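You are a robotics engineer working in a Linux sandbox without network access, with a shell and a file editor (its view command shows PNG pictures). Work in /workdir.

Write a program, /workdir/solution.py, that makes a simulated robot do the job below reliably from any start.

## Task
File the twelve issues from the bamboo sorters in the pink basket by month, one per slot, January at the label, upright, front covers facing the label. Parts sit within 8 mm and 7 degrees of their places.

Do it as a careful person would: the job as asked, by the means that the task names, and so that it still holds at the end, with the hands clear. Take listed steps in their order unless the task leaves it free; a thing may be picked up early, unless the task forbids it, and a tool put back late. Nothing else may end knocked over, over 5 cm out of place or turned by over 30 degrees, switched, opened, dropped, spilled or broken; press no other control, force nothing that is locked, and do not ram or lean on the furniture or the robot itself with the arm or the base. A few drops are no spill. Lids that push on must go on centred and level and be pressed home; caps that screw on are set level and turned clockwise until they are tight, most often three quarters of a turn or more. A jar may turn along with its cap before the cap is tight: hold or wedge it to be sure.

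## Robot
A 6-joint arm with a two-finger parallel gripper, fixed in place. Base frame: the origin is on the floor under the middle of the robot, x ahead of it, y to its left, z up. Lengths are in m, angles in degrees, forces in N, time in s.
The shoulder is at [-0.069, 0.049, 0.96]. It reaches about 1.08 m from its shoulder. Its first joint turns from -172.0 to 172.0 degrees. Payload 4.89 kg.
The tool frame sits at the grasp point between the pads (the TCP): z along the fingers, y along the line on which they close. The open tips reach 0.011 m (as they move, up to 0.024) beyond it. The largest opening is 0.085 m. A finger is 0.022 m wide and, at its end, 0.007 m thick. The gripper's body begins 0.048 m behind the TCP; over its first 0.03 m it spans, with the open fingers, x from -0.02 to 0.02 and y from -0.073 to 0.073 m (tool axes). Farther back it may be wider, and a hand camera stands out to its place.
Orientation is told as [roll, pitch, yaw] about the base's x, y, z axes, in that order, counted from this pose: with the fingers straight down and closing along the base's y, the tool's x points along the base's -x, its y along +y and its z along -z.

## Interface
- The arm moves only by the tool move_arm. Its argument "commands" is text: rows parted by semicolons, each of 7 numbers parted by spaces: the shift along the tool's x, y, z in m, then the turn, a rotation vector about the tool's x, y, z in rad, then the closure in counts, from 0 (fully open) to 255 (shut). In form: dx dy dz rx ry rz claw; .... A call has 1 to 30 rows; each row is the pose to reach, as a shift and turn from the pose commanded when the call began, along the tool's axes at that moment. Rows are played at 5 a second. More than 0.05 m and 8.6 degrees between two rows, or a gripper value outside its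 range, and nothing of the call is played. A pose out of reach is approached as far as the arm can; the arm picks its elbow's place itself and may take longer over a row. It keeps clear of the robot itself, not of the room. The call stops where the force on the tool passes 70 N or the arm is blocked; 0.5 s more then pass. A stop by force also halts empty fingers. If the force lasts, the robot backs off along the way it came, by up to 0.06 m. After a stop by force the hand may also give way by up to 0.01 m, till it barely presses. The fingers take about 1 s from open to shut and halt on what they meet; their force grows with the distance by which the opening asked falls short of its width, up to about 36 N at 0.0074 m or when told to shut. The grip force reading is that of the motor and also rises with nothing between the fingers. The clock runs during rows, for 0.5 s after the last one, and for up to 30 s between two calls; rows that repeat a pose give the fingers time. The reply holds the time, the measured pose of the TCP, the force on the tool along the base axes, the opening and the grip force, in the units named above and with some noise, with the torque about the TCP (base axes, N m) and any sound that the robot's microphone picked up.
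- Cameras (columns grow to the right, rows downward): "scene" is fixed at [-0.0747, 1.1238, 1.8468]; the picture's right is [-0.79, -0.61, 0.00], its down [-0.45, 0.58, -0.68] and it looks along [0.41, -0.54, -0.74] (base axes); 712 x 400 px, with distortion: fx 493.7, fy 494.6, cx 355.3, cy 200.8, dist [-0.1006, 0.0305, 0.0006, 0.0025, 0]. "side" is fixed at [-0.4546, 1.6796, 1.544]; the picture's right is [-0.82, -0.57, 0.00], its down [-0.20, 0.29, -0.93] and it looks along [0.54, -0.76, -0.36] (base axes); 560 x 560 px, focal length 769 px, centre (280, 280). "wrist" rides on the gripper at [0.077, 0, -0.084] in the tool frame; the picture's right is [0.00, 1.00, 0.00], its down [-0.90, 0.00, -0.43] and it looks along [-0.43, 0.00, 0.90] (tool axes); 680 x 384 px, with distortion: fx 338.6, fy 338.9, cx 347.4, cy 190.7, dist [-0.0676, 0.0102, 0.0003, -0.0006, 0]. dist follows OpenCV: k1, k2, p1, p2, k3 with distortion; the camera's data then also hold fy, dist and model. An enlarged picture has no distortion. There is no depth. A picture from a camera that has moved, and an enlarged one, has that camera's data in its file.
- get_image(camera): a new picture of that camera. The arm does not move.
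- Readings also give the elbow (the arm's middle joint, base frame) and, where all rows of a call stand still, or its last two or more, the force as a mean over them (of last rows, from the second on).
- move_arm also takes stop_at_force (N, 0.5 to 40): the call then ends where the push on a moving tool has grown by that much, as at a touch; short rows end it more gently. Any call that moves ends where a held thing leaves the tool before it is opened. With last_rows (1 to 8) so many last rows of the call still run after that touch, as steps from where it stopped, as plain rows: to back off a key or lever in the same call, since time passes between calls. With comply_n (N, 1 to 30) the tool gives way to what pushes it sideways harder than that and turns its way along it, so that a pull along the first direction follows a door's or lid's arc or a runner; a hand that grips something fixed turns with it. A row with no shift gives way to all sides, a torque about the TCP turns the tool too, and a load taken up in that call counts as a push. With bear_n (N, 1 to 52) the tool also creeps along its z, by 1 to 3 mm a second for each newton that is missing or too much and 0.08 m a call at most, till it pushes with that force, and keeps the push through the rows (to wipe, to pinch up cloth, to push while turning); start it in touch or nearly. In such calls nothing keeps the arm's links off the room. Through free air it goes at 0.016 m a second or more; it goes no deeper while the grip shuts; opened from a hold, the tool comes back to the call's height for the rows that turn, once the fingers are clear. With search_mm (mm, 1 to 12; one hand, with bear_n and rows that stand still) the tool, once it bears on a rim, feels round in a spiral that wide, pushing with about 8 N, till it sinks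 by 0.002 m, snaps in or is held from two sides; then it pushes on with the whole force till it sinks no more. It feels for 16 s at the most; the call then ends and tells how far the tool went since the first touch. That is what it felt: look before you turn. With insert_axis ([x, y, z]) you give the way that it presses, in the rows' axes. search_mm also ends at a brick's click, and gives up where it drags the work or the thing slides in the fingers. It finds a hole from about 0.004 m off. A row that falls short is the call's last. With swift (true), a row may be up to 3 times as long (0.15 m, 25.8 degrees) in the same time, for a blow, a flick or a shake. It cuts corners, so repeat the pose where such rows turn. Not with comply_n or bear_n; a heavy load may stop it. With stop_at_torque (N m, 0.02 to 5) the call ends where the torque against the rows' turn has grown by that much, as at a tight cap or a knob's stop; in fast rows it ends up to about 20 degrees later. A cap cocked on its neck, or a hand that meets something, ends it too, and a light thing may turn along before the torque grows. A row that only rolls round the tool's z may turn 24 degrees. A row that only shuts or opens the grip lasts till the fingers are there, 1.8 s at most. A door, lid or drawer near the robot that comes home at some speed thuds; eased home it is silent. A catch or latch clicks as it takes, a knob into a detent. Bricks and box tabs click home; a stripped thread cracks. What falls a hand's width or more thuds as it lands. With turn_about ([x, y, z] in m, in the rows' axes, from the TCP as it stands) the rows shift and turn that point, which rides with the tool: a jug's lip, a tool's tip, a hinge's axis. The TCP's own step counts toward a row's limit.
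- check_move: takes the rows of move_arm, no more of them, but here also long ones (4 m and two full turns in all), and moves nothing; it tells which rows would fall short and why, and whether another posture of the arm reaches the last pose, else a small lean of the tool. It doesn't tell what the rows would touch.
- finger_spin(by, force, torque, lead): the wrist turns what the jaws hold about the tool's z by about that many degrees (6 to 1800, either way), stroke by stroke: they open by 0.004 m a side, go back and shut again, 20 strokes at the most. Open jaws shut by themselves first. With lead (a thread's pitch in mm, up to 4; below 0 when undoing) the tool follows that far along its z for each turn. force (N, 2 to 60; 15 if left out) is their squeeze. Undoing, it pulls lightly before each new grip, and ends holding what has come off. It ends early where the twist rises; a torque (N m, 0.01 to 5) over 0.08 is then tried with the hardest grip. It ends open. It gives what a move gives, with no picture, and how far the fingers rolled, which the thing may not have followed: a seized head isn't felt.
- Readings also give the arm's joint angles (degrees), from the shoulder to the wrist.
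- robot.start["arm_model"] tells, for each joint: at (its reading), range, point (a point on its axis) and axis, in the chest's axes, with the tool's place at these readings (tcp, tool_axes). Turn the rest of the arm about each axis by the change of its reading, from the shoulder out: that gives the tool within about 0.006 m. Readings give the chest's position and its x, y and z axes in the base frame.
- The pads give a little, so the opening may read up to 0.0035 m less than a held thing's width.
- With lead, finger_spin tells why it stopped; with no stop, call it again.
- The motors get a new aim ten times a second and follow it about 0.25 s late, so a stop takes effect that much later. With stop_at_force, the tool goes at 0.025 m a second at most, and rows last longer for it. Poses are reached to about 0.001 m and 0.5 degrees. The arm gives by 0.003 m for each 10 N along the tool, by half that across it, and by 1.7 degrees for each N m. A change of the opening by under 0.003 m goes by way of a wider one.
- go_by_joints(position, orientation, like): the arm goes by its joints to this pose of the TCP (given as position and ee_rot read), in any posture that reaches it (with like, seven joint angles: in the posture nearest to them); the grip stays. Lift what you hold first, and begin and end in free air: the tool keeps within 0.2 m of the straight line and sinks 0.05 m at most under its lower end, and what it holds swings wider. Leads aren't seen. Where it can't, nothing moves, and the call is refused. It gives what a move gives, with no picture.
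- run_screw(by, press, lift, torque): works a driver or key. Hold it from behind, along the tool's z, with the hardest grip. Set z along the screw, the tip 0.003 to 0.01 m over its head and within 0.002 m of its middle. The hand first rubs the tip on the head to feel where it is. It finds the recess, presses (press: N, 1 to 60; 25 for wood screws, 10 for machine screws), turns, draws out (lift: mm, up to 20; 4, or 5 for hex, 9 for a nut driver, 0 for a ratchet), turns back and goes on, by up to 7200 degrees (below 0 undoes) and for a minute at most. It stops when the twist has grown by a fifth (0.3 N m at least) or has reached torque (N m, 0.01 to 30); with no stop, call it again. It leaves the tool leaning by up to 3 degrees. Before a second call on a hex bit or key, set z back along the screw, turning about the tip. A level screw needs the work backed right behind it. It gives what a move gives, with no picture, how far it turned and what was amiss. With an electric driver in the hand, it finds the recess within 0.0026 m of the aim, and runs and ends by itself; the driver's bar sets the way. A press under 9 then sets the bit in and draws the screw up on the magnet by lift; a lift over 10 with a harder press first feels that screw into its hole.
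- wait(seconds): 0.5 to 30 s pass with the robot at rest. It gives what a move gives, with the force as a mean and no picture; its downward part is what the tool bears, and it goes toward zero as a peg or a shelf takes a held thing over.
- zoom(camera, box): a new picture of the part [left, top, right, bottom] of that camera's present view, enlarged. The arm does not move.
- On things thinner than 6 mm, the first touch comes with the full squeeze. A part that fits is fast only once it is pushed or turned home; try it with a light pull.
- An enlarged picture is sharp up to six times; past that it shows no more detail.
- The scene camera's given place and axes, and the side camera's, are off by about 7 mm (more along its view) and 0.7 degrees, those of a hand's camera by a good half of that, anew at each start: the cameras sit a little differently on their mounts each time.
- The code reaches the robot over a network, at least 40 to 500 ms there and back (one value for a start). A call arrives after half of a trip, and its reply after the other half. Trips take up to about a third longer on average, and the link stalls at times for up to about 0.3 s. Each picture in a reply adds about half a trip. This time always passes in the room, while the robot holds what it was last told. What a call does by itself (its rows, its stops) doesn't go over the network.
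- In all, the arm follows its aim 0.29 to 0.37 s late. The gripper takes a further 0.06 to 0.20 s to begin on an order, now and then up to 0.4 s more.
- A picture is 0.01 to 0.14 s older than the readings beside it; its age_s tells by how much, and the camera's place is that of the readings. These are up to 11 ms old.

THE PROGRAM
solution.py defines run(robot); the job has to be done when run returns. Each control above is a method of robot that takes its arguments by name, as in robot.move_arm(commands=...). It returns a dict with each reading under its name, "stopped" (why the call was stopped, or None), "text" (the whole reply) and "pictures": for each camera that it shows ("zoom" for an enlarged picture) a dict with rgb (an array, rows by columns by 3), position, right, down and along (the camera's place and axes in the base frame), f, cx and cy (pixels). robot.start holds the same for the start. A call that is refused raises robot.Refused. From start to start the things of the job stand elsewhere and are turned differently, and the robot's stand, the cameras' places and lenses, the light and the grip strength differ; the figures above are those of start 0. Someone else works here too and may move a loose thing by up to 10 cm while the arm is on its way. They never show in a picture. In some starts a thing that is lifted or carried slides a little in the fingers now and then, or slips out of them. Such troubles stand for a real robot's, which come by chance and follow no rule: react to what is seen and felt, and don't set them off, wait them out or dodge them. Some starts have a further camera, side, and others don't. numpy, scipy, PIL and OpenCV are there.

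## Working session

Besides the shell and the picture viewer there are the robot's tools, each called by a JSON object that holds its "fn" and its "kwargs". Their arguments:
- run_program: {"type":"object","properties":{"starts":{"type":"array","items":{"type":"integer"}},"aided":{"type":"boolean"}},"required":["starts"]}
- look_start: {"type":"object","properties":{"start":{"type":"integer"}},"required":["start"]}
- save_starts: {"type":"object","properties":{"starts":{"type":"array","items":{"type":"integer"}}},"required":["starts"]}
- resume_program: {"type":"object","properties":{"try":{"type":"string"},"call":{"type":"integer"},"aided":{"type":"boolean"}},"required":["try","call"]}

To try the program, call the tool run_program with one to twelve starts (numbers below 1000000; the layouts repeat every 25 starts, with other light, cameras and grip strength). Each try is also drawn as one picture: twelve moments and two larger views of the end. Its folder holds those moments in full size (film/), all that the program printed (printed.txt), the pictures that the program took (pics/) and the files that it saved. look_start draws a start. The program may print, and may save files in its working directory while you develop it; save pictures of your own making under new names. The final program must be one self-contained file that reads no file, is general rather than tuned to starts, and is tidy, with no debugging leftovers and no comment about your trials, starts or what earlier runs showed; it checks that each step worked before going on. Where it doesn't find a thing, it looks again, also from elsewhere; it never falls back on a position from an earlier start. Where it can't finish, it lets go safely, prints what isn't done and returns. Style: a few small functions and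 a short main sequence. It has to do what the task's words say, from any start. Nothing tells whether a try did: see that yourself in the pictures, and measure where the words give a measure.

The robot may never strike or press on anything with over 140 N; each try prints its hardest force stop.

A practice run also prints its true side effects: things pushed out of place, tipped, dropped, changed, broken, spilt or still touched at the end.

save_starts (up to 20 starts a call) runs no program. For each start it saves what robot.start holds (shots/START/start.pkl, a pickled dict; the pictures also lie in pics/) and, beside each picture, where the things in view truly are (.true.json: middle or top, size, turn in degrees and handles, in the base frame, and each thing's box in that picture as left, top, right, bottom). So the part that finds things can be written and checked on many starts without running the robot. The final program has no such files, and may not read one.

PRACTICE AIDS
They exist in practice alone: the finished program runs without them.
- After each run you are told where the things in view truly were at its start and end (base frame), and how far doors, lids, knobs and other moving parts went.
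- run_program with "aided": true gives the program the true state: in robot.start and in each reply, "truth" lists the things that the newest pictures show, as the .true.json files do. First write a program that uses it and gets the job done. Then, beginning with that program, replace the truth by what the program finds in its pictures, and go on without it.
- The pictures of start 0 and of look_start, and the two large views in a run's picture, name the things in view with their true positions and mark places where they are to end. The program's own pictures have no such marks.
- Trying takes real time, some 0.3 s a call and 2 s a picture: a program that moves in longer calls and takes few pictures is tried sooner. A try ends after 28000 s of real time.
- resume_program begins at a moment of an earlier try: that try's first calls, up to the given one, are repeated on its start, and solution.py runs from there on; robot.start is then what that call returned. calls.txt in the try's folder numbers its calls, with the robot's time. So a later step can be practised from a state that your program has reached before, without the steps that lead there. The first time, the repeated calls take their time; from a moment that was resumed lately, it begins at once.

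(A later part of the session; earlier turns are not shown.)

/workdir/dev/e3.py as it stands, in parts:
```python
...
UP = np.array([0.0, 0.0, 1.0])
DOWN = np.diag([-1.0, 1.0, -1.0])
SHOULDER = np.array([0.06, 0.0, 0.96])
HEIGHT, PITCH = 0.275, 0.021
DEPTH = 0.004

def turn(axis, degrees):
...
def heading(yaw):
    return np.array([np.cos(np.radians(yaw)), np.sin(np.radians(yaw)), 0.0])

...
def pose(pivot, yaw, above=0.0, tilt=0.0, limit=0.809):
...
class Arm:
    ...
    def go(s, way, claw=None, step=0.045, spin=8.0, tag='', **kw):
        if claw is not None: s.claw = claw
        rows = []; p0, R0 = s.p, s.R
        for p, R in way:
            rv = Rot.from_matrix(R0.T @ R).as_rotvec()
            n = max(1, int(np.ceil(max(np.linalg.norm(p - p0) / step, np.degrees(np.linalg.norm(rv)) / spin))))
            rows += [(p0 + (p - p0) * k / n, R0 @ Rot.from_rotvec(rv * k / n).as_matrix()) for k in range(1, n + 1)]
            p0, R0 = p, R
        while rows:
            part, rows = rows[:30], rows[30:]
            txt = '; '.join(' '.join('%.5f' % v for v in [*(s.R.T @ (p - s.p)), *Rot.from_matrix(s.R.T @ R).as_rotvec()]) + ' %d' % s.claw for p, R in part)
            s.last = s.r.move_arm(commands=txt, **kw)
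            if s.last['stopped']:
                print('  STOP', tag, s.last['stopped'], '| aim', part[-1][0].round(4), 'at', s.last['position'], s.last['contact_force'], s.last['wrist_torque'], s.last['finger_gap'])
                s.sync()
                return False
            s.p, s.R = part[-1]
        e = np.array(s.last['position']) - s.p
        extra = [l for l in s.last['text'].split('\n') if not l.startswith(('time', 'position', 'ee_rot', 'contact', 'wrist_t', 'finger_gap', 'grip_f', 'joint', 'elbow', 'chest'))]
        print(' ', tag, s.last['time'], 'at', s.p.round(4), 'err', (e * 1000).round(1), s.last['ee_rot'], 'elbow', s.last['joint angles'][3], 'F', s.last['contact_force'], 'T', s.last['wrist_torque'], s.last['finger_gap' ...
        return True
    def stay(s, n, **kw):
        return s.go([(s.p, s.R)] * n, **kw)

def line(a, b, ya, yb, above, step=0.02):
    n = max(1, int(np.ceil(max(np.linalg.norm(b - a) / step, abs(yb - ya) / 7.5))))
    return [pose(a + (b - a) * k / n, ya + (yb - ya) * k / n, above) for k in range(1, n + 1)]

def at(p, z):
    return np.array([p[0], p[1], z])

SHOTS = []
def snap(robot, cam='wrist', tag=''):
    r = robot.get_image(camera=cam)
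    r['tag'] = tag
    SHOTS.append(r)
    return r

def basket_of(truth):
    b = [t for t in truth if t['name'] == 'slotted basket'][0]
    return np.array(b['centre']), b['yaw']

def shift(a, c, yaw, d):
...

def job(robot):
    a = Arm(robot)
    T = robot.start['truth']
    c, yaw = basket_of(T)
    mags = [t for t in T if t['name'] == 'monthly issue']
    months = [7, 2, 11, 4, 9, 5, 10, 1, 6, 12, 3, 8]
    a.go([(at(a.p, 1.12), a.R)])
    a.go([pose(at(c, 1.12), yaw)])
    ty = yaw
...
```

View /workdir/view/a.png

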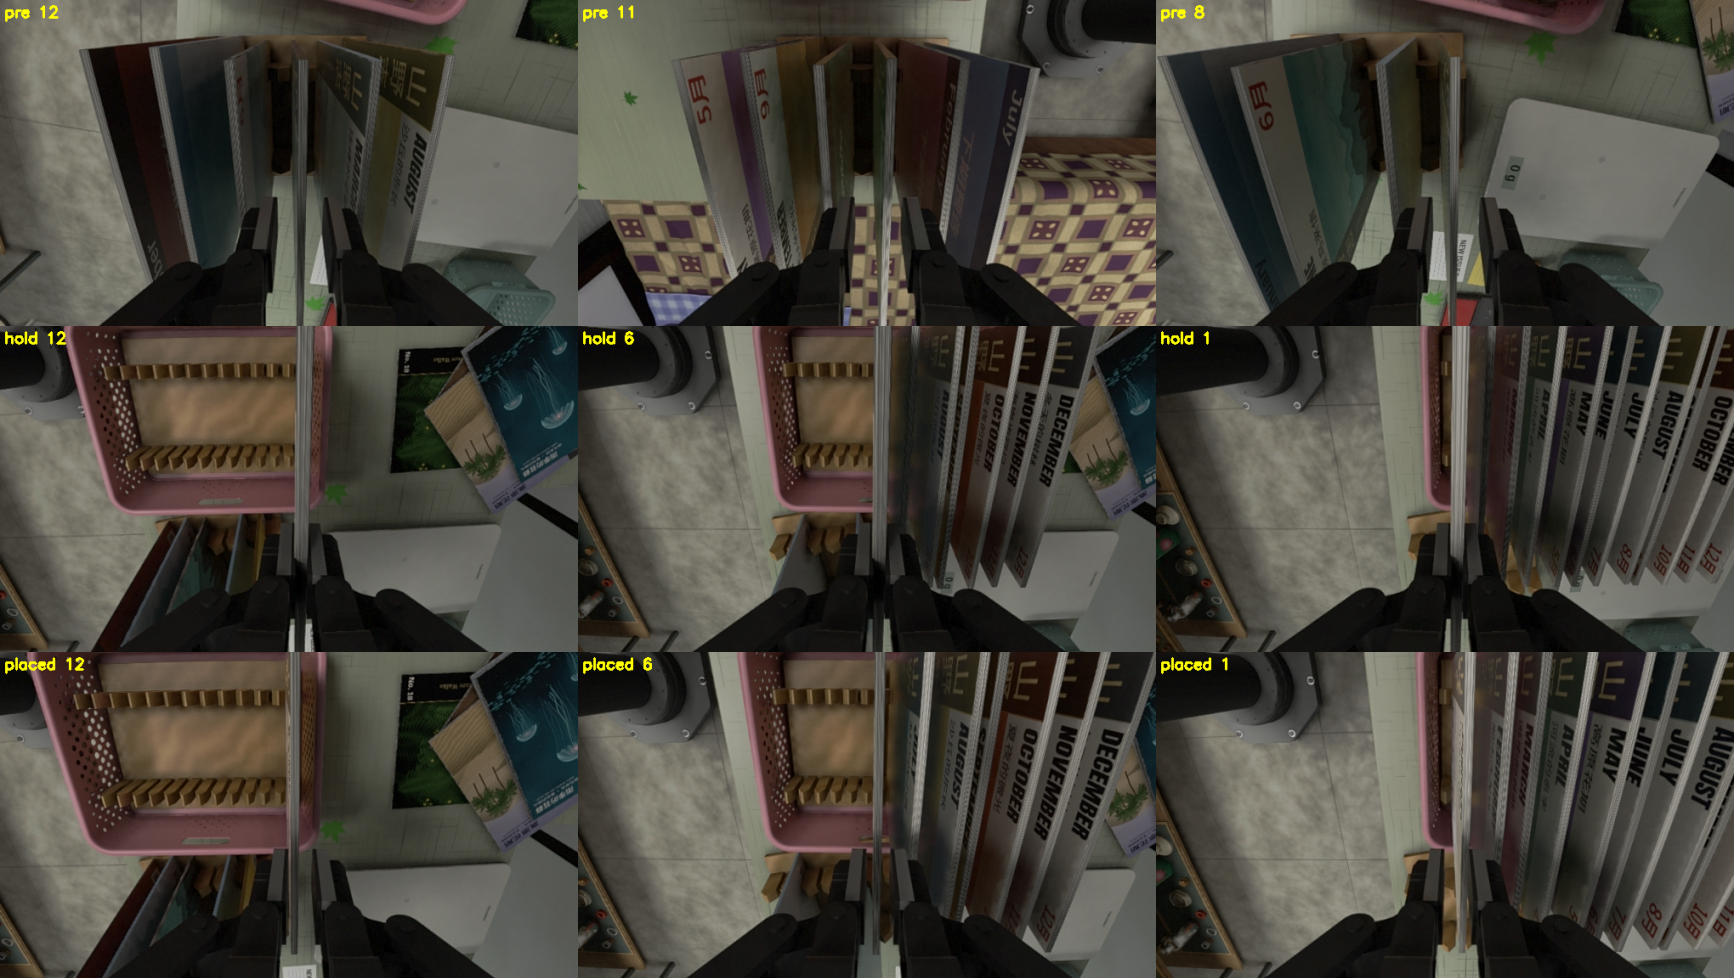

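```bash
cd /workdir; python3 - <<'E'
s=open('dev/e3.py').read()
s=s[:s.index('def job(robot):')]
s=s.replace("print(' ', tag,","VERBOSE and print(' ', tag,").replace("DEPTH = 0.004","DEPTH = 0.004\nVERBOSE = False")
s+='''
def issues(T):
    return [t for t in T if t['name'] == 'monthly issue']

def job(robot):
    a = Arm(robot)
    T = robot.start['truth']
    c, yaw = basket_of(T)
    mags = issues(T)
    print('n', len(mags), [m['yaw'] for m in mags])
    months = [7, 2, 11, 4, 9, 5, 10, 1, 6, 12, 3, 8]
    a.go([(at(a.p, 1.12), a.R), pose(at(c, 1.12), yaw)])
    T = snap(robot, 'scene', 'first')['truth']
    c2, yaw = basket_of(T); print('basket moved', c2 - c); c = c2
    print('moved', [(np.subtract(m['centre'], n['centre']) * 1000).round()[:2].tolist() for m, n in zip(issues(T), mags)])
    ty = yaw
    far = np.linalg.norm((c + heading(yaw + 90) * 0.1155 - SHOULDER)[:2])
    pulled = max(0, far - 0.855)
    if pulled > 0.02:
        shift(a, c, yaw, -heading(yaw + 90) * pulled); c = c - heading(yaw + 90) * pulled
    above = HEIGHT - DEPTH
    for month in range(12, 0, -1):
        m = mags[months.index(month)]
        u = heading(yaw + 90)
        flip = m['yaw'] > 45
        my = m['yaw'] - 180 * flip
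        g = my + 180 * flip
        foot = at(m['centre'], 0.732); top = at(foot, 1.007) + heading(my + 90) * 0.002
        a.go(line(a.p, at(a.p, 1.06), ty, ty, 0) + line(at(a.p, 1.06), at(top - 0.035 * heading(g), 1.055), ty, g, 0, 0.045), claw=222, tag='over')
        T = snap(robot, tag='pre %d' % month)['truth']
        m2 = min(issues(T), key=lambda t: np.linalg.norm(np.subtract(t['centre'], m['centre'])))
        print('MONTH', month, a.last['time'], m['centre'], m['yaw'], 'moved', (np.subtract(m2['centre'], m['centre']) * 1000).round(), m2['yaw'] - m['yaw'])
        if np.linalg.norm(np.subtract(m2['centre'], m['centre'])) > 0.005:
            print('MOVED', snap(robot, 'scene')['truth']); return
        a.go([pose(at(top, 1.045), g)] * 2 + line(at(top, 1.045), top - UP * DEPTH, g, g, 0, 0.01), claw=190, tag='down')
        a.stay(1, claw=255, tag='grip')
        slot = at(c + u * (month - 6.5) * PITCH, 0.732)
        front = slot - u * 0.04
        ok = a.go(line(foot, at(foot, 0.81), g, g, above, 0.02) + line(at(foot, 0.81), at(foot, 1.05), g, g, above, 0.03) + line(at(foot, 1.05), at(front, 1.05), g, yaw, above, 0.04) + line(at(front, 1.05), at(front, 0.86), yaw, yaw, above, 0.04) + line(at(front, 0.86), at(slot, 0.83), yaw, yaw, above), tag='carry')
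        if not ok:
            robot.wait(seconds=1)
            snap(robot, 'scene'); snap(robot, tag='lost')
            print('LOST', [t for t in issues(SHOTS[-2]['truth']) if t['tilt'] > 2 or abs(t['centre'][2] - 0.868) > 0.005])
            return
        T = snap(robot, tag='hold %d' % month)['truth']
        h = max(issues(T), key=lambda t: t['centre'][2])
        Rm = Rot.from_euler('xyz', a.last['ee_rot'], degrees=True).as_matrix() @ DOWN
        print('   in hand', (Rm.T @ (np.array(h['centre']) - a.last['position']) * 1000).round(1), h['yaw'], h['tilt'], h['foot_top_z'], a.last['ee_rot'], a.last['finger_gap'], a.last['grip_force'])
        try:
            c2, yaw2 = basket_of(T)
            if np.linalg.norm(c2 - c) > 0.004: print('   BASKET MOVED', c2 - c, yaw2 - yaw)
            c, yaw = c2, yaw2
        except IndexError:
            pass
        u = heading(yaw + 90)
        slot = at(c + u * (month - 6.5) * PITCH, 0.732)
        a.go([pose(at(slot, 0.83), yaw, above)] + line(at(slot, 0.83), at(slot, 0.81), yaw, yaw, above, 0.01))
        a.go(line(at(slot, 0.81), at(slot, 0.729), yaw, yaw, above, 0.005), stop_at_force=8, tag='insert')
        a.stay(1, claw=222, tag='open')
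        ty = yaw
        if pulled > 0.02 and far - (13 - month) * PITCH < 0.855:
            shift(a, c, yaw, u * pulled); c = c + u * pulled; pulled = 0
    a.go([pose(at(a.p, 1.1), yaw)])
    T = snap(robot, 'scene')['truth']
    c, yaw = basket_of(T)
    for t in issues(T):
        d = np.array(t['centre']) - c
        print('slot %.2f v %.1f' % (d @ heading(yaw + 90) / PITCH + 6.5, 1000 * d @ heading(yaw)), t['centre'][2], t['yaw'] - yaw, t['tilt'], end=' | ')
'''
open('dev/e4.py','w').write(s)
E
cp dev/e4.py solution.py
```

```text
(no output)
```

{"fn": "run_program", "kwargs": {"starts": [0,1,2,3,5,8], "aided": true}}

```text
start 0: the program ran to its end; ended at 287 s after 115 calls; force stops 0; side effects: none; picture: runs/007_start0/film.png
truly, at the start (base frame, m): slotted basket middle [0.552, 0.54, 0.769], turned -42.0 degrees; monthly issue middle [0.234, 0.66, 0.87], turned -41.0 degrees; monthly issue middle [0.258, 0.683, 0.87], turned -41.0 degrees; monthly issue middle [0.281, 0.709, 0.87], turned 139.0 degrees; monthly issue middle [0.301, 0.736, 0.87], turned 139.0 degrees; monthly issue middle [0.328, 0.758, 0.87], turned -41.0 degrees; monthly issue middle [0.348, 0.786, 0.87], turned -41.0 degrees; monthly issue middle [0.628, 0.243, 0.87], turned -49.0 degrees; monthly issue middle [0.654, 0.265, 0.87], turned -49.0 degrees; monthly issue middle [0.684, 0.283, 0.87], turned 131.0 degrees; monthly issue middle [0.709, 0.306, 0.87], turned -49.0 degrees; monthly issue middle [0.735, 0.328, 0.87], turned -49.0 degrees; monthly issue middle [0.759, 0.352, 0.87], turned -49.0 degrees
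truly, at the end (base frame, m): slotted basket middle [0.552, 0.54, 0.769], turned -42.0 degrees; monthly issue middle [0.56, 0.546, 0.866], turned -42.0 degrees; monthly issue middle [0.488, 0.47, 0.866], turned -42.0 degrees; monthly issue middle [0.615, 0.61, 0.866], turned -42.0 degrees; monthly issue middle [0.518, 0.503, 0.867], turned -42.0 degrees; monthly issue middle [0.586, 0.579, 0.866], turned -42.0 degrees; monthly issue middle [0.532, 0.516, 0.866], turned -42.0 degrees; monthly issue middle [0.601, 0.594, 0.866], turned -42.0 degrees; monthly issue middle [0.475, 0.454, 0.866], turned -42.0 degrees; monthly issue middle [0.546, 0.534, 0.867], turned -42.0 degrees; monthly issue middle [0.631, 0.628, 0.866], turned -42.0 degrees; monthly issue middle [0.504, 0.487, 0.867], turned -42.0 degrees; monthly issue middle [0.575, 0.565, 0.867], turned -42.0 degrees
truly, parts that move: parcel scale tare button slides from 0 (shut) to 2 (open) mm: -0 at the start, -0 to -0 on the way, -0 at the end; front half of issue eighteen turns from 0 (shut) to 178 (open) degrees: -0 at the start, -0 to -0 on the way, -0 at the end
n 12 [-41.0, -41.0, 139.0, 139.0, -41.0, -41.0, -49.0, -49.0, 131.0, -49.0, -49.0, -49.0]
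basket moved [0. 0. 0.]
moved [[0.0, 0.0], [0.0, 0.0], [0.0, 0.0], [0.0, 0.0], [0.0, 0.0], [0.0, 0.0], [0.0, 0.0], [0.0, 0.0], [0.0, 0.0], [0.0, 0.0], [0.0, 0.0], [0.0, 0.0]]
MONTH 12 6.6 [0.709, 0.306, 0.87] -49.0 moved [0. 0. 0.] 0.0
   in hand [ -0.4  -0.3 133.1] -42.0 2 [0.831, 1.106] [2.3, -0.1, -42.0] 0.0047 33.7
MONTH 11 31.1 [0.281, 0.709, 0.87] 139.0 moved [0. 0. 0.] 0.0
   in hand [-1.000e-01  5.000e-01  1.331e+02] -42.0 0 [0.829, 1.105] [0.1, 0.1, -42.1] 0.005 33.6
MONTH 10 56.6 [0.628, 0.243, 0.87] -49.0 moved [0. 0. 0.] 0.0
   in hand [ -0.3  -0.  133.9] -42.0 0 [0.829, 1.105] [0.1, 0.1, -41.9] 0.0048 34.1
MONTH 9 78.2 [0.328, 0.758, 0.87] -41.0 moved [0. 0. 0.] 0.0
   in hand [ 8.000e-01 -1.000e-01  1.338e+02] -42.0 0 [0.832, 1.107] [0.1, 0.1, -42.0] 0.0047 33.4
MONTH 8 100.5 [0.759, 0.352, 0.87] -49.0 moved [0. 0. 0.] 0.0
   in hand [  0.7  -0.2 134. ] -42.0 0 [0.829, 1.104] [-0.1, 0.0, -41.9] 0.0052 33.7
MONTH 7 123.1 [0.234, 0.66, 0.87] -41.0 moved [0. 0. 0.] 0.0
   in hand [ -0.7  -0.2 133.9] -42.0 0 [0.831, 1.106] [0.1, -0.1, -42.0] 0.0048 33.6
MONTH 6 148.4 [0.684, 0.283, 0.87] 131.0 moved [0. 0. 0.] 0.0
   in hand [ -0.8  -0.2 133.2] -42.0 0 [0.829, 1.105] [0.1, 0.3, -42.1] 0.0048 34.3
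MONTH 5 173.8 [0.348, 0.786, 0.87] -41.0 moved [0. 0. 0.] 0.0
   in hand [ -1.3  -0.7 133.4] -42.0 0 [0.829, 1.105] [0.1, 0.0, -42.1] 0.005 33.5
MONTH 4 198.4 [0.301, 0.736, 0.87] 139.0 moved [0. 0. 0.] 0.0
   in hand [ -1.4  -0.2 133.4] -42.0 0 [0.829, 1.104] [0.0, 0.0, -41.9] 0.0046 33.7
MONTH 3 223.4 [0.735, 0.328, 0.87] -49.0 moved [0. 0. 0.] 0.0
   in hand [ -0.6   0.3 133.8] -42.0 0 [0.83, 1.105] [0.0, 0.1, -42.3] 0.0049 34.6
MONTH 2 245.1 [0.258, 0.683, 0.87] -41.0 moved [0. 0. 0.] 0.0
   in hand [ -0.3  -0.6 134.4] -42.0 0 [0.83, 1.106] [0.0, 0.1, -41.8] 0.0045 33.9
MONTH 1 266.6 [0.654, 0.265, 0.87] -49.0 moved [0. 0. 0.] 0.0
   in hand [ -0.7   0.3 134.5] -42.0 0 [0.828, 1.104] [0.2, -0.1, -42.1] 0.0048 33.3
slot 6.97 v 1.9 0.866 0.0 0 | slot 1.98 v -0.7 0.866 0.0 0 | slot 10.98 v -0.0 0.866 0.0 0 | slot 4.11 v -0.5 0.867 0.0 1 | slot 8.96 v -0.8 0.866 0.0 0 | slot 5.01 v 1.2 0.866 0.0 0 | slot 9.97 v 0.3 0.866 0.0 0 | slot 1.00 v 0.3 0.866 0.0 0 | slot 6.10 v -0.4 0.867 0.0 1 | slot 12.13 v -0.2 0.866 0.0 1 | slot 3.10 v -0.2 0.867 0.0 1 | slot 8.12 v 0.4 0.867 0.0 1 |

start 1: the program ran to its end; ended at 343 s after 127 calls; force stops 0; side effects: none; picture: runs/007_start1/film.png
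truly, at the start (base frame, m): slotted basket middle [0.598, 0.541, 0.769], turned -48.0 degrees; monthly issue middle [0.312, 0.653, 0.87], turned -40.0 degrees; monthly issue middle [0.337, 0.677, 0.87], turned -40.0 degrees; monthly issue middle [0.358, 0.703, 0.87], turned 140.0 degrees; monthly issue middle [0.378, 0.731, 0.87], turned 140.0 degrees; monthly issue middle [0.405, 0.753, 0.87], turned -40.0 degrees; monthly issue middle [0.424, 0.781, 0.87], turned -40.0 degrees; monthly issue middle [0.72, 0.252, 0.87], turned -36.0 degrees; monthly issue middle [0.74, 0.279, 0.87], turned -36.0 degrees; monthly issue middle [0.764, 0.303, 0.87], turned 144.0 degrees; monthly issue middle [0.784, 0.331, 0.87], turned -36.0 degrees; monthly issue middle [0.804, 0.359, 0.87], turned -36.0 degrees; monthly issue middle [0.821, 0.388, 0.87], turned -36.0 degrees
truly, at the end (base frame, m): slotted basket middle [0.595, 0.539, 0.769], turned -48.0 degrees; monthly issue middle [0.604, 0.549, 0.867], turned -48.0 degrees; monthly issue middle [0.528, 0.477, 0.866], turned -48.0 degrees; monthly issue middle [0.665, 0.604, 0.866], turned -48.0 degrees; monthly issue middle [0.559, 0.506, 0.866], turned -48.0 degrees; monthly issue middle [0.637, 0.576, 0.866], turned -48.0 degrees; monthly issue middle [0.574, 0.521, 0.866], turned -48.0 degrees; monthly issue middle [0.653, 0.59, 0.866], turned -48.0 degrees; monthly issue middle [0.509, 0.462, 0.866], turned -48.0 degrees; monthly issue middle [0.59, 0.534, 0.867], turned -48.0 degrees; monthly issue middle [0.681, 0.617, 0.866], turned -48.0 degrees; monthly issue middle [0.541, 0.489, 0.866], turned -48.0 degrees; monthly issue middle [0.619, 0.56, 0.866], turned -48.0 degrees
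truly, parts that move: front half of issue eighteen turns from 0 (shut) to 178 (open) degrees: -0 at the start, -0 to -0 on the way, -0 at the end; parcel scale tare button slides from 0 (shut) to 2 (open) mm: -0 at the start, -0 to -0 on the way, -0 at the end
1.1  -0.2 136.2] -48.0 1 [0.826, 1.103] [1.2, 0.3, -48.0] 0.0046 29.5
MONTH 10 91.3 [0.72, 0.252, 0.87] -36.0 moved [0. 0. 0.] 0.0
   in hand [ -1.   -0.4 133.1] -48.0 1 [0.829, 1.105] [1.5, -0.1, -48.0] 0.0048 30.0
   BASKET MOVED [-0.00332916 -0.00260325  0.        ] 0.0
MONTH 9 116.0 [0.405, 0.753, 0.87] -40.0 moved [0. 0. 0.] 0.0
   in hand [  0.5  -0.6 133.5] -48.0 0 [0.83, 1.106] [0.1, 0.2, -48.2] 0.0046 29.4
MONTH 8 139.0 [0.821, 0.388, 0.87] -36.0 moved [0. 0. 0.] 0.0
   in hand [1.000e+00 1.000e-01 1.421e+02] -48.0 1 [0.821, 1.098] [0.0, -0.1, -48.1] 0.005 29.8
  STOP insert stopped in row 17: the force on the tool changed by as much as was asked; the commanded pose now lies on the row's line, as far along as the tool got | aim [0.6184 0.5601 1.    ] at [0.6187, 0.5601, 1.008] [-0.5, 0.4, -1.0] [0.02, 0.01, 0.0] 0.005
MONTH 7 162.2 [0.312, 0.653, 0.87] -40.0 moved [0. 0. 0.] 0.0
   in hand [ -1.1  -0.9 137.7] -48.0 0 [0.826, 1.101] [0.0, 0.6, -47.8] 0.0051 29.8
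  STOP insert stopped in row 17: the force on the tool changed by as much as was asked; the commanded pose now lies on the row's line, as far along as the tool got | aim [0.6028 0.546  1.    ] at [0.6023, 0.5465, 1.0043] [-0.7, 0.0, -2.4] [0.06, -0.03, -0.02] 0.0051
MONTH 6 188.6 [0.764, 0.303, 0.87] 144.0 moved [0. 1. 0.] 0.0
   in hand [ -0.3  -0.2 135.2] -48.0 0 [0.829, 1.104] [0.2, 0.0, -48.1] 0.0046 29.8
MONTH 5 217.2 [0.424, 0.781, 0.87] -40.0 moved [0. 0. 0.] 0.0
   in hand [  0.8  -0.3 133.9] -48.0 0 [0.829, 1.104] [0.0, 0.1, -48.1] 0.0049 29.8
MONTH 4 244.5 [0.378, 0.731, 0.87] 140.0 moved [0. 0. 0.] 0.0
   in hand [  1.5  -0.5 134.4] -48.0 0 [0.828, 1.103] [-0.1, -0.1, -48.1] 0.0047 30.1
MONTH 3 273.3 [0.804, 0.359, 0.87] -36.0 moved [0. 0. 0.] 0.0
   in hand [ -0.4  -0.6 133.2] -48.0 0 [0.831, 1.106] [0.1, 0.0, -48.1] 0.0047 29.4
MONTH 2 297.6 [0.337, 0.677, 0.87] -40.0 moved [0. 0. 0.] 0.0
   in hand [  0.3  -0.9 136.5] -48.0 0 [0.828, 1.104] [-0.2, -0.1, -47.9] 0.0049 29.9
MONTH 1 320.8 [0.74, 0.279, 0.87] -36.0 moved [0. 0. 0.] 0.0
   in hand [  1.   -0.4 135.7] -48.0 0 [0.829, 1.105] [-0.2, 0.2, -48.0] 0.0048 30.0
slot 7.14 v -1.4 0.867 0.0 1 | slot 2.15 v 1.2 0.866 0.0 2 | slot 11.05 v -1.5 0.866 0.0 0 | slot 4.17 v 0.4 0.866 0.0 2 | slot 9.17 v 0.6 0.866 0.0 2 | slot 5.18 v -0.7 0.866 0.0 2 | slot 10.18 v 0.9 0.866 0.0 2 | slot 1.00 v -0.3 0.866 0.0 0 | slot 6.16 v 0.4 0.867 0.0 1 | slot 12.03 v -0.4 0.866 0.0 0 | slot 3.00 v 1.0 0.866 0.0 0 | slot 8.02 v 0.5 0.866 0.0 0 |

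start 2: the program ran to its end; ended at 266 s after 115 calls; force stops 0; side effects: none; picture: runs/007_start2/film.png
truly, at the start (base frame, m): slotted basket middle [0.54, 0.514, 0.769], turned -46.0 degrees; monthly issue middle [0.256, 0.636, 0.87], turned -50.0 degrees; monthly issue middle [0.284, 0.655, 0.87], turned -50.0 degrees; monthly issue middle [0.31, 0.677, 0.87], turned 130.0 degrees; monthly issue middle [0.334, 0.702, 0.87], turned 130.0 degrees; monthly issue middle [0.363, 0.719, 0.87], turned -50.0 degrees; monthly issue middle [0.387, 0.743, 0.87], turned -50.0 degrees; monthly issue middle [0.674, 0.219, 0.87], turned -43.0 degrees; monthly issue middle [0.697, 0.244, 0.87], turned -43.0 degrees; monthly issue middle [0.724, 0.265, 0.87], turned 137.0 degrees; monthly issue middle [0.747, 0.29, 0.87], turned -43.0 degrees; monthly issue middle [0.77, 0.315, 0.87], turned -43.0 degrees; monthly issue middle [0.791, 0.342, 0.87], turned -43.0 degrees; bamboo sorter middle [0.731, 0.277, 0.757], turned -43.0 degrees
truly, at the end (base frame, m): slotted basket middle [0.54, 0.514, 0.769], turned -46.0 degrees; monthly issue middle [0.547, 0.521, 0.866], turned -46.0 degrees; monthly issue middle [0.472, 0.448, 0.866], turned -46.0 degrees; monthly issue middle [0.608, 0.579, 0.866], turned -46.0 degrees; monthly issue middle [0.505, 0.479, 0.866], turned -46.0 degrees; monthly issue middle [0.581, 0.552, 0.866], turned -46.0 degrees; monthly issue middle [0.516, 0.493, 0.866], turned -46.0 degrees; monthly issue middle [0.593, 0.565, 0.866], turned -46.0 degrees; monthly issue middle [0.456, 0.435, 0.866], turned -46.0 degrees; monthly issue middle [0.534, 0.509, 0.867], turned -46.0 degrees; monthly issue middle [0.625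, 0.596, 0.867], turned -46.0 degrees; monthly issue middle [0.488, 0.466, 0.867], turned -46.0 degrees; monthly issue middle [0.565, 0.538, 0.867], turned -46.0 degrees
truly, parts that move: parcel scale tare button slides from 0 (shut) to 2 (open) mm: -0 at the start, -0 to -0 on the way, -0 at the end; front half of issue eighteen turns from 0 (shut) to 178 (open) degrees: -0 at the start, -0 to -0 on the way, -0 at the end
[0.0, 0.0], [0.0, 0.0]]
MONTH 12 5.5 [0.747, 0.29, 0.87] -43.0 moved [0. 0. 0.] 0.0
   in hand [  0.4   0.3 133. ] -46.0 0 [0.831, 1.107] [0.1, 0.0, -46.0] 0.0049 42.7
MONTH 11 28.3 [0.31, 0.677, 0.87] 130.0 moved [0. 0. 0.] 0.0
   in hand [-4.000e-01  1.000e-01  1.336e+02] -46.0 0 [0.829, 1.105] [0.1, 0.1, -46.1] 0.0047 42.6
MONTH 10 52.4 [0.674, 0.219, 0.87] -43.0 moved [0. 0. 0.] 0.0
   in hand [ 3.000e-01 -1.000e-01  1.322e+02] -46.0 0 [0.831, 1.106] [-0.1, 0.1, -46.0] 0.005 42.7
MONTH 9 72.7 [0.363, 0.719, 0.87] -50.0 moved [0. 0. 0.] 0.0
   in hand [ 3.000e-01 -1.000e-01  1.331e+02] -46.0 0 [0.83, 1.106] [0.0, -0.1, -46.1] 0.0049 42.5
MONTH 8 92.9 [0.791, 0.342, 0.87] -43.0 moved [0. 0. 0.] 0.0
   in hand [6.000e-01 1.000e-01 1.344e+02] -46.0 0 [0.83, 1.105] [0.2, 0.1, -46.2] 0.0046 42.8
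MONTH 7 113.2 [0.256, 0.636, 0.87] -50.0 moved [0. 0. 0.] 0.0
   in hand [  1.    0.9 134.6] -46.0 0 [0.829, 1.105] [0.0, 0.2, -46.2] 0.0046 42.6
MONTH 6 136.8 [0.724, 0.265, 0.87] 137.0 moved [0. 0. 0.] 0.0
   in hand [  0.4  -0.6 133.5] -46.0 0 [0.831, 1.106] [0.0, -0.1, -45.8] 0.0048 42.3
MONTH 5 160.2 [0.387, 0.743, 0.87] -50.0 moved [0. 0. 0.] 0.0
   in hand [9.00e-01 1.00e-01 1.34e+02] -46.0 0 [0.829, 1.106] [0.0, 0.2, -46.0] 0.0049 42.5
MONTH 4 183.5 [0.334, 0.702, 0.87] 130.0 moved [0. 0. 0.] 0.0
   in hand [ -0.8  -0.5 133. ] -46.0 0 [0.829, 1.105] [-0.1, -0.1, -45.8] 0.0047 42.4
MONTH 3 206.5 [0.77, 0.315, 0.87] -43.0 moved [0. 0. 0.] 0.0
   in hand [  1.7   0.4 134.1] -46.0 0 [0.83, 1.106] [0.0, -0.2, -46.0] 0.0053 42.9
MONTH 2 227.3 [0.284, 0.655, 0.87] -50.0 moved [ 2.  3. -1.] 0.0
   in hand [ 2.000e-01 -1.000e-01  1.342e+02] -46.0 0 [0.829, 1.104] [-0.2, -0.1, -46.2] 0.005 42.5
  STOP insert stopped in row 15: the force on the tool changed by as much as was asked; the commanded pose now lies on the row's line, as far along as the tool got | aim [0.472  0.4484 1.    ] at [0.4728, 0.4486, 1.0221] [0.1, -0.3, 1.2] [0.02, -0.06, 0.04] 0.005
MONTH 1 247.5 [0.697, 0.244, 0.87] -43.0 moved [0. 0. 0.] 0.0
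   in hand [1.200e+00 1.000e-01 1.334e+02] -45.0 0 [0.829, 1.105] [0.0, 0.2, -45.5] 0.005 42.5
slot 6.97 v -0.2 0.866 0.0 0 | slot 1.99 v 0.2 0.866 0.0 0 | slot 10.98 v 0.5 0.866 0.0 0 | slot 4.14 v 0.9 0.866 0.0 2 | slot 9.16 v 1.1 0.866 0.0 2 | slot 4.98 v -1.6 0.866 0.0 0 | slot 10.00 v 0.1 0.866 0.0 0 | slot 1.01 v -1.5 0.866 0.0 0 | slot 6.13 v -0.6 0.867 0.0 1 | slot 12.12 v 0.1 0.867 0.0 1 | slot 3.13 v -1.6 0.867 0.0 1 | slot 8.15 v 0.1 0.867 0.0 1 |

start 3: the program ran to its end; ended at 277 s after 115 calls; force stops 0; side effects: none; picture: runs/007_start3/film.png
truly, at the start (base frame, m): slotted basket middle [0.605, 0.478, 0.769], turned -46.0 degrees; monthly issue middle [0.303, 0.593, 0.87], turned -50.0 degrees; monthly issue middle [0.331, 0.613, 0.87], turned -50.0 degrees; monthly issue middle [0.357, 0.634, 0.87], turned 130.0 degrees; monthly issue middle [0.381, 0.658, 0.87], turned 130.0 degrees; monthly issue middle [0.411, 0.676, 0.87], turned -50.0 degrees; monthly issue middle [0.435, 0.7, 0.87], turned -50.0 degrees; monthly issue middle [0.702, 0.177, 0.87], turned -39.0 degrees; monthly issue middle [0.724, 0.203, 0.87], turned -39.0 degrees; monthly issue middle [0.75, 0.225, 0.87], turned 141.0 degrees; monthly issue middle [0.771, 0.252, 0.87], turned -39.0 degrees; monthly issue middle [0.793, 0.278, 0.87], turned -39.0 degrees; monthly issue middle [0.812, 0.306, 0.87], turned -39.0 degrees; bamboo sorter middle [0.756, 0.238, 0.757], turned -39.0 degrees
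truly, at the end (base frame, m): slotted basket middle [0.605, 0.478, 0.769], turned -46.0 degrees; monthly issue middle [0.615, 0.487, 0.867], turned -46.0 degrees; monthly issue middle [0.537, 0.412, 0.866], turned -46.0 degrees; monthly issue middle [0.672, 0.544, 0.866], turned -46.0 degrees; monthly issue middle [0.569, 0.445, 0.866], turned -46.0 degrees; monthly issue middle [0.645, 0.516, 0.867], turned -46.0 degrees; monthly issue middle [0.585, 0.457, 0.867], turned -46.0 degrees; monthly issue middle [0.661, 0.53, 0.867], turned -46.0 degrees; monthly issue middle [0.522, 0.397, 0.866], turned -46.0 degrees; monthly issue middle [0.597, 0.471, 0.866], turned -46.0 degrees; monthly issue middle [0.688, 0.558, 0.866], turned -46.0 degrees; monthly issue middle [0.553, 0.429, 0.867], turned -46.0 degrees; monthly issue middle [0.628, 0.499, 0.866], turned -46.0 degrees
truly, parts that move: front half of issue eighteen turns from 0 (shut) to 178 (open) degrees: -0 at the start, -0 to -0 on the way, -0 at the end; parcel scale tare button slides from 0 (shut) to 2 (open) mm: -0 at the start, -0 to -0 on the way, -0 at the end
, [0.0, 0.0], [0.0, 0.0], [0.0, 0.0], [0.0, 0.0], [0.0, 0.0], [0.0, 0.0], [0.0, 0.0]]
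MONTH 12 5.4 [0.771, 0.252, 0.87] -39.0 moved [0. 0. 0.] 0.0
   in hand [ -0.9  -0.7 134.6] -46.0 2 [0.83, 1.105] [2.0, -0.2, -46.0] 0.0049 30.7
MONTH 11 29.9 [0.357, 0.634, 0.87] 130.0 moved [0. 0. 0.] 0.0
   in hand [  0.6  -0.2 134. ] -46.0 0 [0.829, 1.104] [0.3, -0.1, -45.9] 0.0046 30.7
MONTH 10 54.6 [0.702, 0.177, 0.87] -39.0 moved [0. 0. 0.] 0.0
   in hand [ -1.1  -0.2 133.5] -46.0 0 [0.829, 1.104] [0.3, 0.0, -46.0] 0.0048 30.7
MONTH 9 75.4 [0.411, 0.676, 0.87] -50.0 moved [0. 0. 0.] 0.0
   in hand [ 1.000e-01 -0.000e+00  1.339e+02] -46.0 0 [0.83, 1.105] [0.0, 0.0, -46.0] 0.0051 31.1
MONTH 8 95.4 [0.812, 0.306, 0.87] -39.0 moved [0. 0. 0.] 0.0
   in hand [ -0.3  -0.5 144.2] -46.0 0 [0.821, 1.096] [0.2, 0.0, -45.9] 0.0048 30.9
  STOP insert stopped in row 17: the force on the tool changed by as much as was asked; the commanded pose now lies on the row's line, as far along as the tool got | aim [0.6277 0.4999 1.    ] at [0.6277, 0.4993, 1.0097] [0.3, -0.1, 1.7] [0.04, 0.07, 0.01] 0.0048
MONTH 7 115.7 [0.303, 0.593, 0.87] -50.0 moved [0. 0. 0.] 0.0
   in hand [ -0.6  -0.2 134.4] -46.0 0 [0.83, 1.105] [-0.3, -0.1, -46.1] 0.0048 31.0
MONTH 6 139.8 [0.75, 0.225, 0.87] 141.0 moved [0. 0. 0.] 0.0
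   in hand [ 5.000e-01 -1.000e-01  1.339e+02] -46.0 0 [0.829, 1.105] [-0.1, 0.1, -45.8] 0.0048 30.9
MONTH 5 164.8 [0.435, 0.7, 0.87] -50.0 moved [0. 0. 0.] 0.0
   in hand [ -1.4  -0.  133.6] -46.0 0 [0.829, 1.105] [-0.1, -0.2, -46.0] 0.0047 30.4
MONTH 4 188.6 [0.381, 0.658, 0.87] 130.0 moved [0. 0. 0.] 0.0
   in hand [ -0.2  -0.7 132.9] -46.0 0 [0.828, 1.104] [-0.2, 0.1, -45.9] 0.0048 30.3
MONTH 3 213.2 [0.793, 0.278, 0.87] -39.0 moved [0. 0. 0.] 0.0
   in hand [ -0.3  -0.4 133.8] -46.0 0 [0.83, 1.105] [-0.2, 0.0, -46.2] 0.0049 30.8
MONTH 2 234.8 [0.331, 0.613, 0.87] -50.0 moved [0. 0. 0.] 0.0
   in hand [ -1.5  -0.4 134. ] -46.0 0 [0.829, 1.105] [-0.3, 0.1, -45.9] 0.0047 30.8
MONTH 1 256.9 [0.724, 0.203, 0.87] -39.0 moved [0. 0. 0.] 0.0
   in hand [ -1.9  -0.2 133.9] -46.0 0 [0.83, 1.105] [-0.3, -0.1, -46.2] 0.0049 30.6
slot 7.14 v 0.5 0.867 0.0 1 | slot 1.99 v 0.2 0.866 0.0 0 | slot 10.98 v -0.9 0.866 0.0 0 | slot 4.18 v -1.3 0.866 0.0 2 | slot 9.13 v 0.5 0.867 0.0 1 | slot 5.12 v 1.2 0.867 0.0 1 | slot 10.14 v 1.5 0.867 0.0 1 | slot 0.98 v 0.6 0.866 0.0 0 | slot 5.99 v -0.5 0.866 0.0 0 | slot 11.99 v 0.1 0.866 0.0 0 | slot 3.10 v -0.9 0.867 0.0 1 | slot 7.98 v 0.9 0.866 0.0 0 |

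start 5: the program ran to its end; ended at 291 s after 115 calls; force stops 0; side effects: none; picture: runs/007_start5/film.png
truly, at the start (base frame, m): slotted basket middle [0.443, 0.552, 0.769], turned -50.0 degrees; monthly issue middle [0.162, 0.66, 0.87], turned -42.0 degrees; monthly issue middle [0.187, 0.683, 0.87], turned -42.0 degrees; monthly issue middle [0.21, 0.708, 0.87], turned 138.0 degrees; monthly issue middle [0.231, 0.735, 0.87], turned 138.0 degrees; monthly issue middle [0.258, 0.756, 0.87], turned -42.0 degrees; monthly issue middle [0.279, 0.783, 0.87], turned -42.0 degrees; monthly issue middle [0.589, 0.231, 0.87], turned -40.0 degrees; monthly issue middle [0.611, 0.258, 0.87], turned -40.0 degrees; monthly issue middle [0.637, 0.28, 0.87], turned 140.0 degrees; monthly issue middle [0.659, 0.306, 0.87], turned -40.0 degrees; monthly issue middle [0.681, 0.332, 0.87], turned -40.0 degrees; monthly issue middle [0.701, 0.36, 0.87], turned -40.0 degrees; bamboo sorter middle [0.224, 0.723, 0.757], turned -42.0 degrees
truly, at the end (base frame, m): slotted basket middle [0.443, 0.552, 0.769], turned -50.0 degrees; monthly issue middle [0.45, 0.559, 0.866], turned -50.0 degrees; monthly issue middle [0.37, 0.491, 0.866], turned -50.0 degrees; monthly issue middle [0.515, 0.612, 0.866], turned -50.0 degrees; monthly issue middle [0.403, 0.517, 0.866], turned -50.0 degrees; monthly issue middle [0.482, 0.587, 0.866], turned -50.0 degrees; monthly issue middle [0.418, 0.532, 0.866], turned -50.0 degrees; monthly issue middle [0.501, 0.601, 0.867], turned -50.0 degrees; monthly issue middle [0.357, 0.479, 0.867], turned -50.0 degrees; monthly issue middle [0.435, 0.545, 0.866], turned -50.0 degrees; monthly issue middle [0.532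, 0.625, 0.866], turned -50.0 degrees; monthly issue middle [0.389, 0.507, 0.866], turned -50.0 degrees; monthly issue middle [0.467, 0.572, 0.866], turned -50.0 degrees
truly, parts that move: parcel scale tare button slides from 0 (shut) to 2 (open) mm: -0 at the start, -0 to -0 on the way, -0 at the end; front half of issue eighteen turns from 0 (shut) to 178 (open) degrees: -0 at the start, -0 to -0 on the way, -0 at the end
n 12 [-42.0, -42.0, 138.0, 138.0, -42.0, -42.0, -40.0, -40.0, 140.0, -40.0, -40.0, -40.0]
basket moved [0. 0. 0.]
moved [[0.0, 0.0], [0.0, 0.0], [0.0, 0.0], [0.0, 0.0], [0.0, 0.0], [0.0, 0.0], [0.0, 0.0], [0.0, 0.0], [0.0, 0.0], [0.0, 0.0], [0.0, 0.0], [0.0, 0.0]]
MONTH 12 6.1 [0.659, 0.306, 0.87] -40.0 moved [0. 0. 0.] 0.0
   in hand [ -0.6  -0.2 133.8] -50.0 0 [0.83, 1.105] [0.1, 0.0, -50.0] 0.0049 22.3
MONTH 11 31.2 [0.21, 0.708, 0.87] 138.0 moved [0. 0. 0.] 0.0
   in hand [  0.2   0.2 133.2] -50.0 0 [0.83, 1.105] [-0.1, -0.1, -49.8] 0.005 21.9
MONTH 10 57.9 [0.589, 0.231, 0.87] -40.0 moved [0. 0. 0.] 0.0
   in hand [ 7.000e-01 -1.000e-01  1.343e+02] -50.0 0 [0.829, 1.105] [-0.1, 0.2, -50.1] 0.0046 22.1
MONTH 9 79.6 [0.258, 0.756, 0.87] -42.0 moved [0. 0. 0.] 0.0
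   in hand [ 5.000e-01 -1.000e-01  1.344e+02] -50.0 0 [0.83, 1.106] [0.0, 0.1, -49.8] 0.0048 22.1
MONTH 8 100.7 [0.701, 0.36, 0.87] -40.0 moved [0. 0. 0.] 0.0
   in hand [-1.000e-01 -1.000e-01  1.337e+02] -50.0 0 [0.83, 1.105] [0.1, 0.2, -50.0] 0.0047 22.3
MONTH 7 122.6 [0.162, 0.66, 0.87] -42.0 moved [0. 0. 0.] 0.0
   in hand [  1.    0.3 133.1] -50.0 0 [0.829, 1.104] [0.0, 0.0, -49.9] 0.0046 21.9
MONTH 6 148.1 [0.637, 0.28, 0.87] 140.0 moved [0. 0. 0.] 0.0
   in hand [  0.7   0.  133.1] -50.0 0 [0.831, 1.106] [0.0, -0.1, -49.9] 0.0046 21.6
MONTH 5 173.8 [0.279, 0.783, 0.87] -42.0 moved [0. 0. 0.] 0.0
   in hand [  0.8   0.5 134.3] -50.0 0 [0.829, 1.105] [0.0, 0.2, -50.0] 0.0046 22.1
MONTH 4 199.1 [0.231, 0.735, 0.87] 138.0 moved [0. 0. 0.] 0.0
   in hand [ -0.2   0.  134.1] -50.0 0 [0.829, 1.104] [-0.1, 0.1, -50.0] 0.0049 21.8
MONTH 3 225.1 [0.681, 0.332, 0.87] -40.0 moved [0. 0. 0.] 0.0
   in hand [ 7.000e-01 -1.000e-01  1.336e+02] -50.0 0 [0.828, 1.103] [-0.1, 0.1, -50.1] 0.0049 22.1
MONTH 2 247.4 [0.187, 0.683, 0.87] -42.0 moved [0. 0. 0.] 0.0
   in hand [  0.5   0.3 132.7] -50.0 0 [0.832, 1.107] [-0.1, 0.1, -49.8] 0.005 21.9
MONTH 1 270.3 [0.611, 0.258, 0.87] -40.0 moved [0. 0. 0.] 0.0
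   in hand [ -0.   -0.3 132.9] -50.0 0 [0.83, 1.105] [-0.1, 0.0, -50.0] 0.0048 22.2
slot 6.97 v -0.9 0.866 0.0 0 | slot 1.97 v -0.2 0.866 0.0 0 | slot 10.96 v 0.3 0.866 0.0 0 | slot 3.97 v 1.1 0.866 0.0 0 | slot 8.99 v -1.7 0.866 0.0 0 | slot 4.98 v -0.7 0.866 0.0 0 | slot 10.12 v -0.3 0.867 0.0 1 | slot 1.13 v 0.6 0.867 0.0 1 | slot 5.99 v 0.2 0.866 0.0 0 | slot 11.98 v 1.3 0.866 0.0 0 | slot 3.15 v -0.2 0.866 0.0 2 | slot 7.99 v 0.1 0.866 0.0 0 |

start 8: the program ran to its end; ended at 315 s after 127 calls; force stops 0; side effects: none; picture: runs/007_start8/film.png
truly, at the start (base frame, m): slotted basket middle [0.569, 0.6, 0.769], turned -43.0 degrees; monthly issue middle [0.278, 0.686, 0.87], turned -45.0 degrees; monthly issue middle [0.304, 0.708, 0.87], turned -45.0 degrees; monthly issue middle [0.328, 0.732, 0.87], turned 135.0 degrees; monthly issue middle [0.35, 0.758, 0.87], turned 135.0 degrees; monthly issue middle [0.378, 0.778, 0.87], turned -45.0 degrees; monthly issue middle [0.4, 0.804, 0.87], turned -45.0 degrees; monthly issue middle [0.663, 0.318, 0.87], turned -65.0 degrees; monthly issue middle [0.694, 0.333, 0.87], turned -65.0 degrees; monthly issue middle [0.727, 0.342, 0.87], turned 115.0 degrees; monthly issue middle [0.758, 0.357, 0.87], turned -65.0 degrees; monthly issue middle [0.789, 0.371, 0.87], turned -65.0 degrees; monthly issue middle [0.818, 0.388, 0.87], turned -65.0 degrees; bamboo sorter middle [0.738, 0.351, 0.757], turned -65.0 degrees
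truly, at the end (base frame, m): slotted basket middle [0.568, 0.597, 0.769], turned -43.0 degrees; monthly issue middle [0.575, 0.605, 0.866], turned -43.0 degrees; monthly issue middle [0.505, 0.53, 0.867], turned -43.0 degrees; monthly issue middle [0.635, 0.669, 0.866], turned -43.0 degrees; monthly issue middle [0.533, 0.561, 0.867], turned -43.0 degrees; monthly issue middle [0.608, 0.636, 0.866], turned -43.0 degrees; monthly issue middle [0.55, 0.575, 0.866], turned -43.0 degrees; monthly issue middle [0.62, 0.653, 0.867], turned -43.0 degrees; monthly issue middle [0.489, 0.513, 0.866], turned -43.0 degrees; monthly issue middle [0.563, 0.591, 0.867], turned -43.0 degrees; monthly issue middle [0.65, 0.682, 0.867], turned -43.0 degrees; monthly issue middle [0.52, 0.547, 0.866], turned -43.0 degrees; monthly issue middle [0.59, 0.62, 0.866], turned -43.0 degrees
truly, parts that move: parcel scale tare button slides from 0 (shut) to 2 (open) mm: -0 at the start, -0 to -0 on the way, -0 at the end; front half of issue eighteen turns from 0 (shut) to 178 (open) degrees: -0 at the start, -0 to -0 on the way, -0 at the end
n 12 [-45.0, -45.0, 135.0, 135.0, -45.0, -45.0, -65.0, -65.0, 115.0, -65.0, -65.0, -65.0]
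basket moved [0. 0. 0.]
moved [[0.0, 0.0], [0.0, 0.0], [0.0, 0.0], [0.0, 0.0], [0.0, 0.0], [0.0, 0.0], [0.0, 0.0], [0.0, 0.0], [0.0, 0.0], [0.0, 0.0], [0.0, 0.0], [0.0, 0.0]]
MONTH 12 20.8 [0.758, 0.357, 0.87] -65.0 moved [0. 0. 0.] 0.0
   in hand [ -0.7  -0.6 133.3] -43.0 3 [0.83, 1.106] [3.1, 0.2, -43.0] 0.0047 19.7
MONTH 11 45.8 [0.328, 0.732, 0.87] 135.0 moved [0. 0. 0.] 0.0
   in hand [  0.9  -0.6 134.1] -43.0 1 [0.829, 1.105] [1.2, 0.1, -43.1] 0.0048 20.2
MONTH 10 72.7 [0.663, 0.318, 0.87] -65.0 moved [0. 0. 0.] 0.0
   in hand [ 1.000e-01 -6.000e-01  1.332e+02] -43.0 0 [0.83, 1.105] [0.1, 0.0, -43.1] 0.005 19.9
MONTH 9 109.4 [0.378, 0.778, 0.87] -45.0 moved [0. 0. 0.] 0.0
   in hand [ -2.3  -0.5 135.8] -43.0 1 [0.828, 1.103] [1.4, 0.2, -43.0] 0.0049 20.3
MONTH 8 131.0 [0.818, 0.388, 0.87] -65.0 moved [0. 0. 0.] 0.0
   in hand [  0.8  -0.4 134.3] -43.0 0 [0.83, 1.105] [0.2, 0.1, -43.2] 0.0049 20.1
MONTH 7 153.0 [0.278, 0.686, 0.87] -45.0 moved [0. 0. 0.] 0.0
   in hand [ -0.3   0.4 134.5] -43.0 0 [0.828, 1.104] [0.2, 0.0, -43.1] 0.005 20.1
MONTH 6 177.1 [0.727, 0.342, 0.87] 115.0 moved [0. 0. 0.] 0.0
   in hand [ -0.7  -0.  134.5] -43.0 0 [0.83, 1.106] [0.1, 0.2, -43.0] 0.0048 19.7
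MONTH 5 202.0 [0.4, 0.804, 0.87] -45.0 moved [ 3.  2. -1.] 0.0
   in hand [ -1.3   0.2 133.2] -43.0 1 [0.831, 1.108] [0.1, 0.2, -43.1] 0.0047 19.6
MONTH 4 226.2 [0.35, 0.758, 0.87] 135.0 moved [0. 0. 0.] 0.0
   in hand [  0.2   0.6 134.7] -43.0 0 [0.83, 1.105] [0.0, 0.2, -43.0] 0.0047 20.0
MONTH 3 252.2 [0.789, 0.371, 0.87] -65.0 moved [0. 0. 0.] 0.0
   in hand [  0.5   0.4 133.9] -43.0 0 [0.831, 1.106] [0.1, 0.0, -43.1] 0.0048 19.3
MONTH 2 274.4 [0.304, 0.708, 0.87] -45.0 moved [0. 0. 0.] 0.0
   in hand [1.00e-01 3.00e-01 1.34e+02] -43.0 0 [0.829, 1.105] [-0.1, 0.1, -43.0] 0.0048 19.9
MONTH 1 295.1 [0.694, 0.333, 0.87] -65.0 moved [0. 0. 0.] 0.0
   in hand [ -0.   -0.3 134.5] -43.0 0 [0.827, 1.102] [0.0, 0.1, -42.9] 0.005 19.9
slot 7.01 v -0.3 0.866 0.0 0 | slot 2.12 v -0.4 0.867 0.0 1 | slot 11.18 v -0.1 0.866 0.0 2 | slot 4.11 v -1.0 0.867 0.0 1 | slot 9.16 v 2.7 0.866 0.0 2 | slot 5.15 v 1.8 0.866 0.0 2 | slot 10.14 v -0.2 0.867 0.0 1 | slot 1.01 v -0.5 0.866 0.0 0 | slot 6.13 v 0.4 0.867 0.0 1 | slot 12.12 v 2.0 0.867 0.0 1 | slot 3.20 v -1.0 0.866 0.0 2 | slot 8.02 v 0.4 0.866 0.0 0 |
```

```bash
cd /workdir; ls runs
```

```text
002_start1
003_start0
004_start0
005_start7
006_start4
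007_start0
007_start1
007_start2
007_start3
007_start5
007_start8
```

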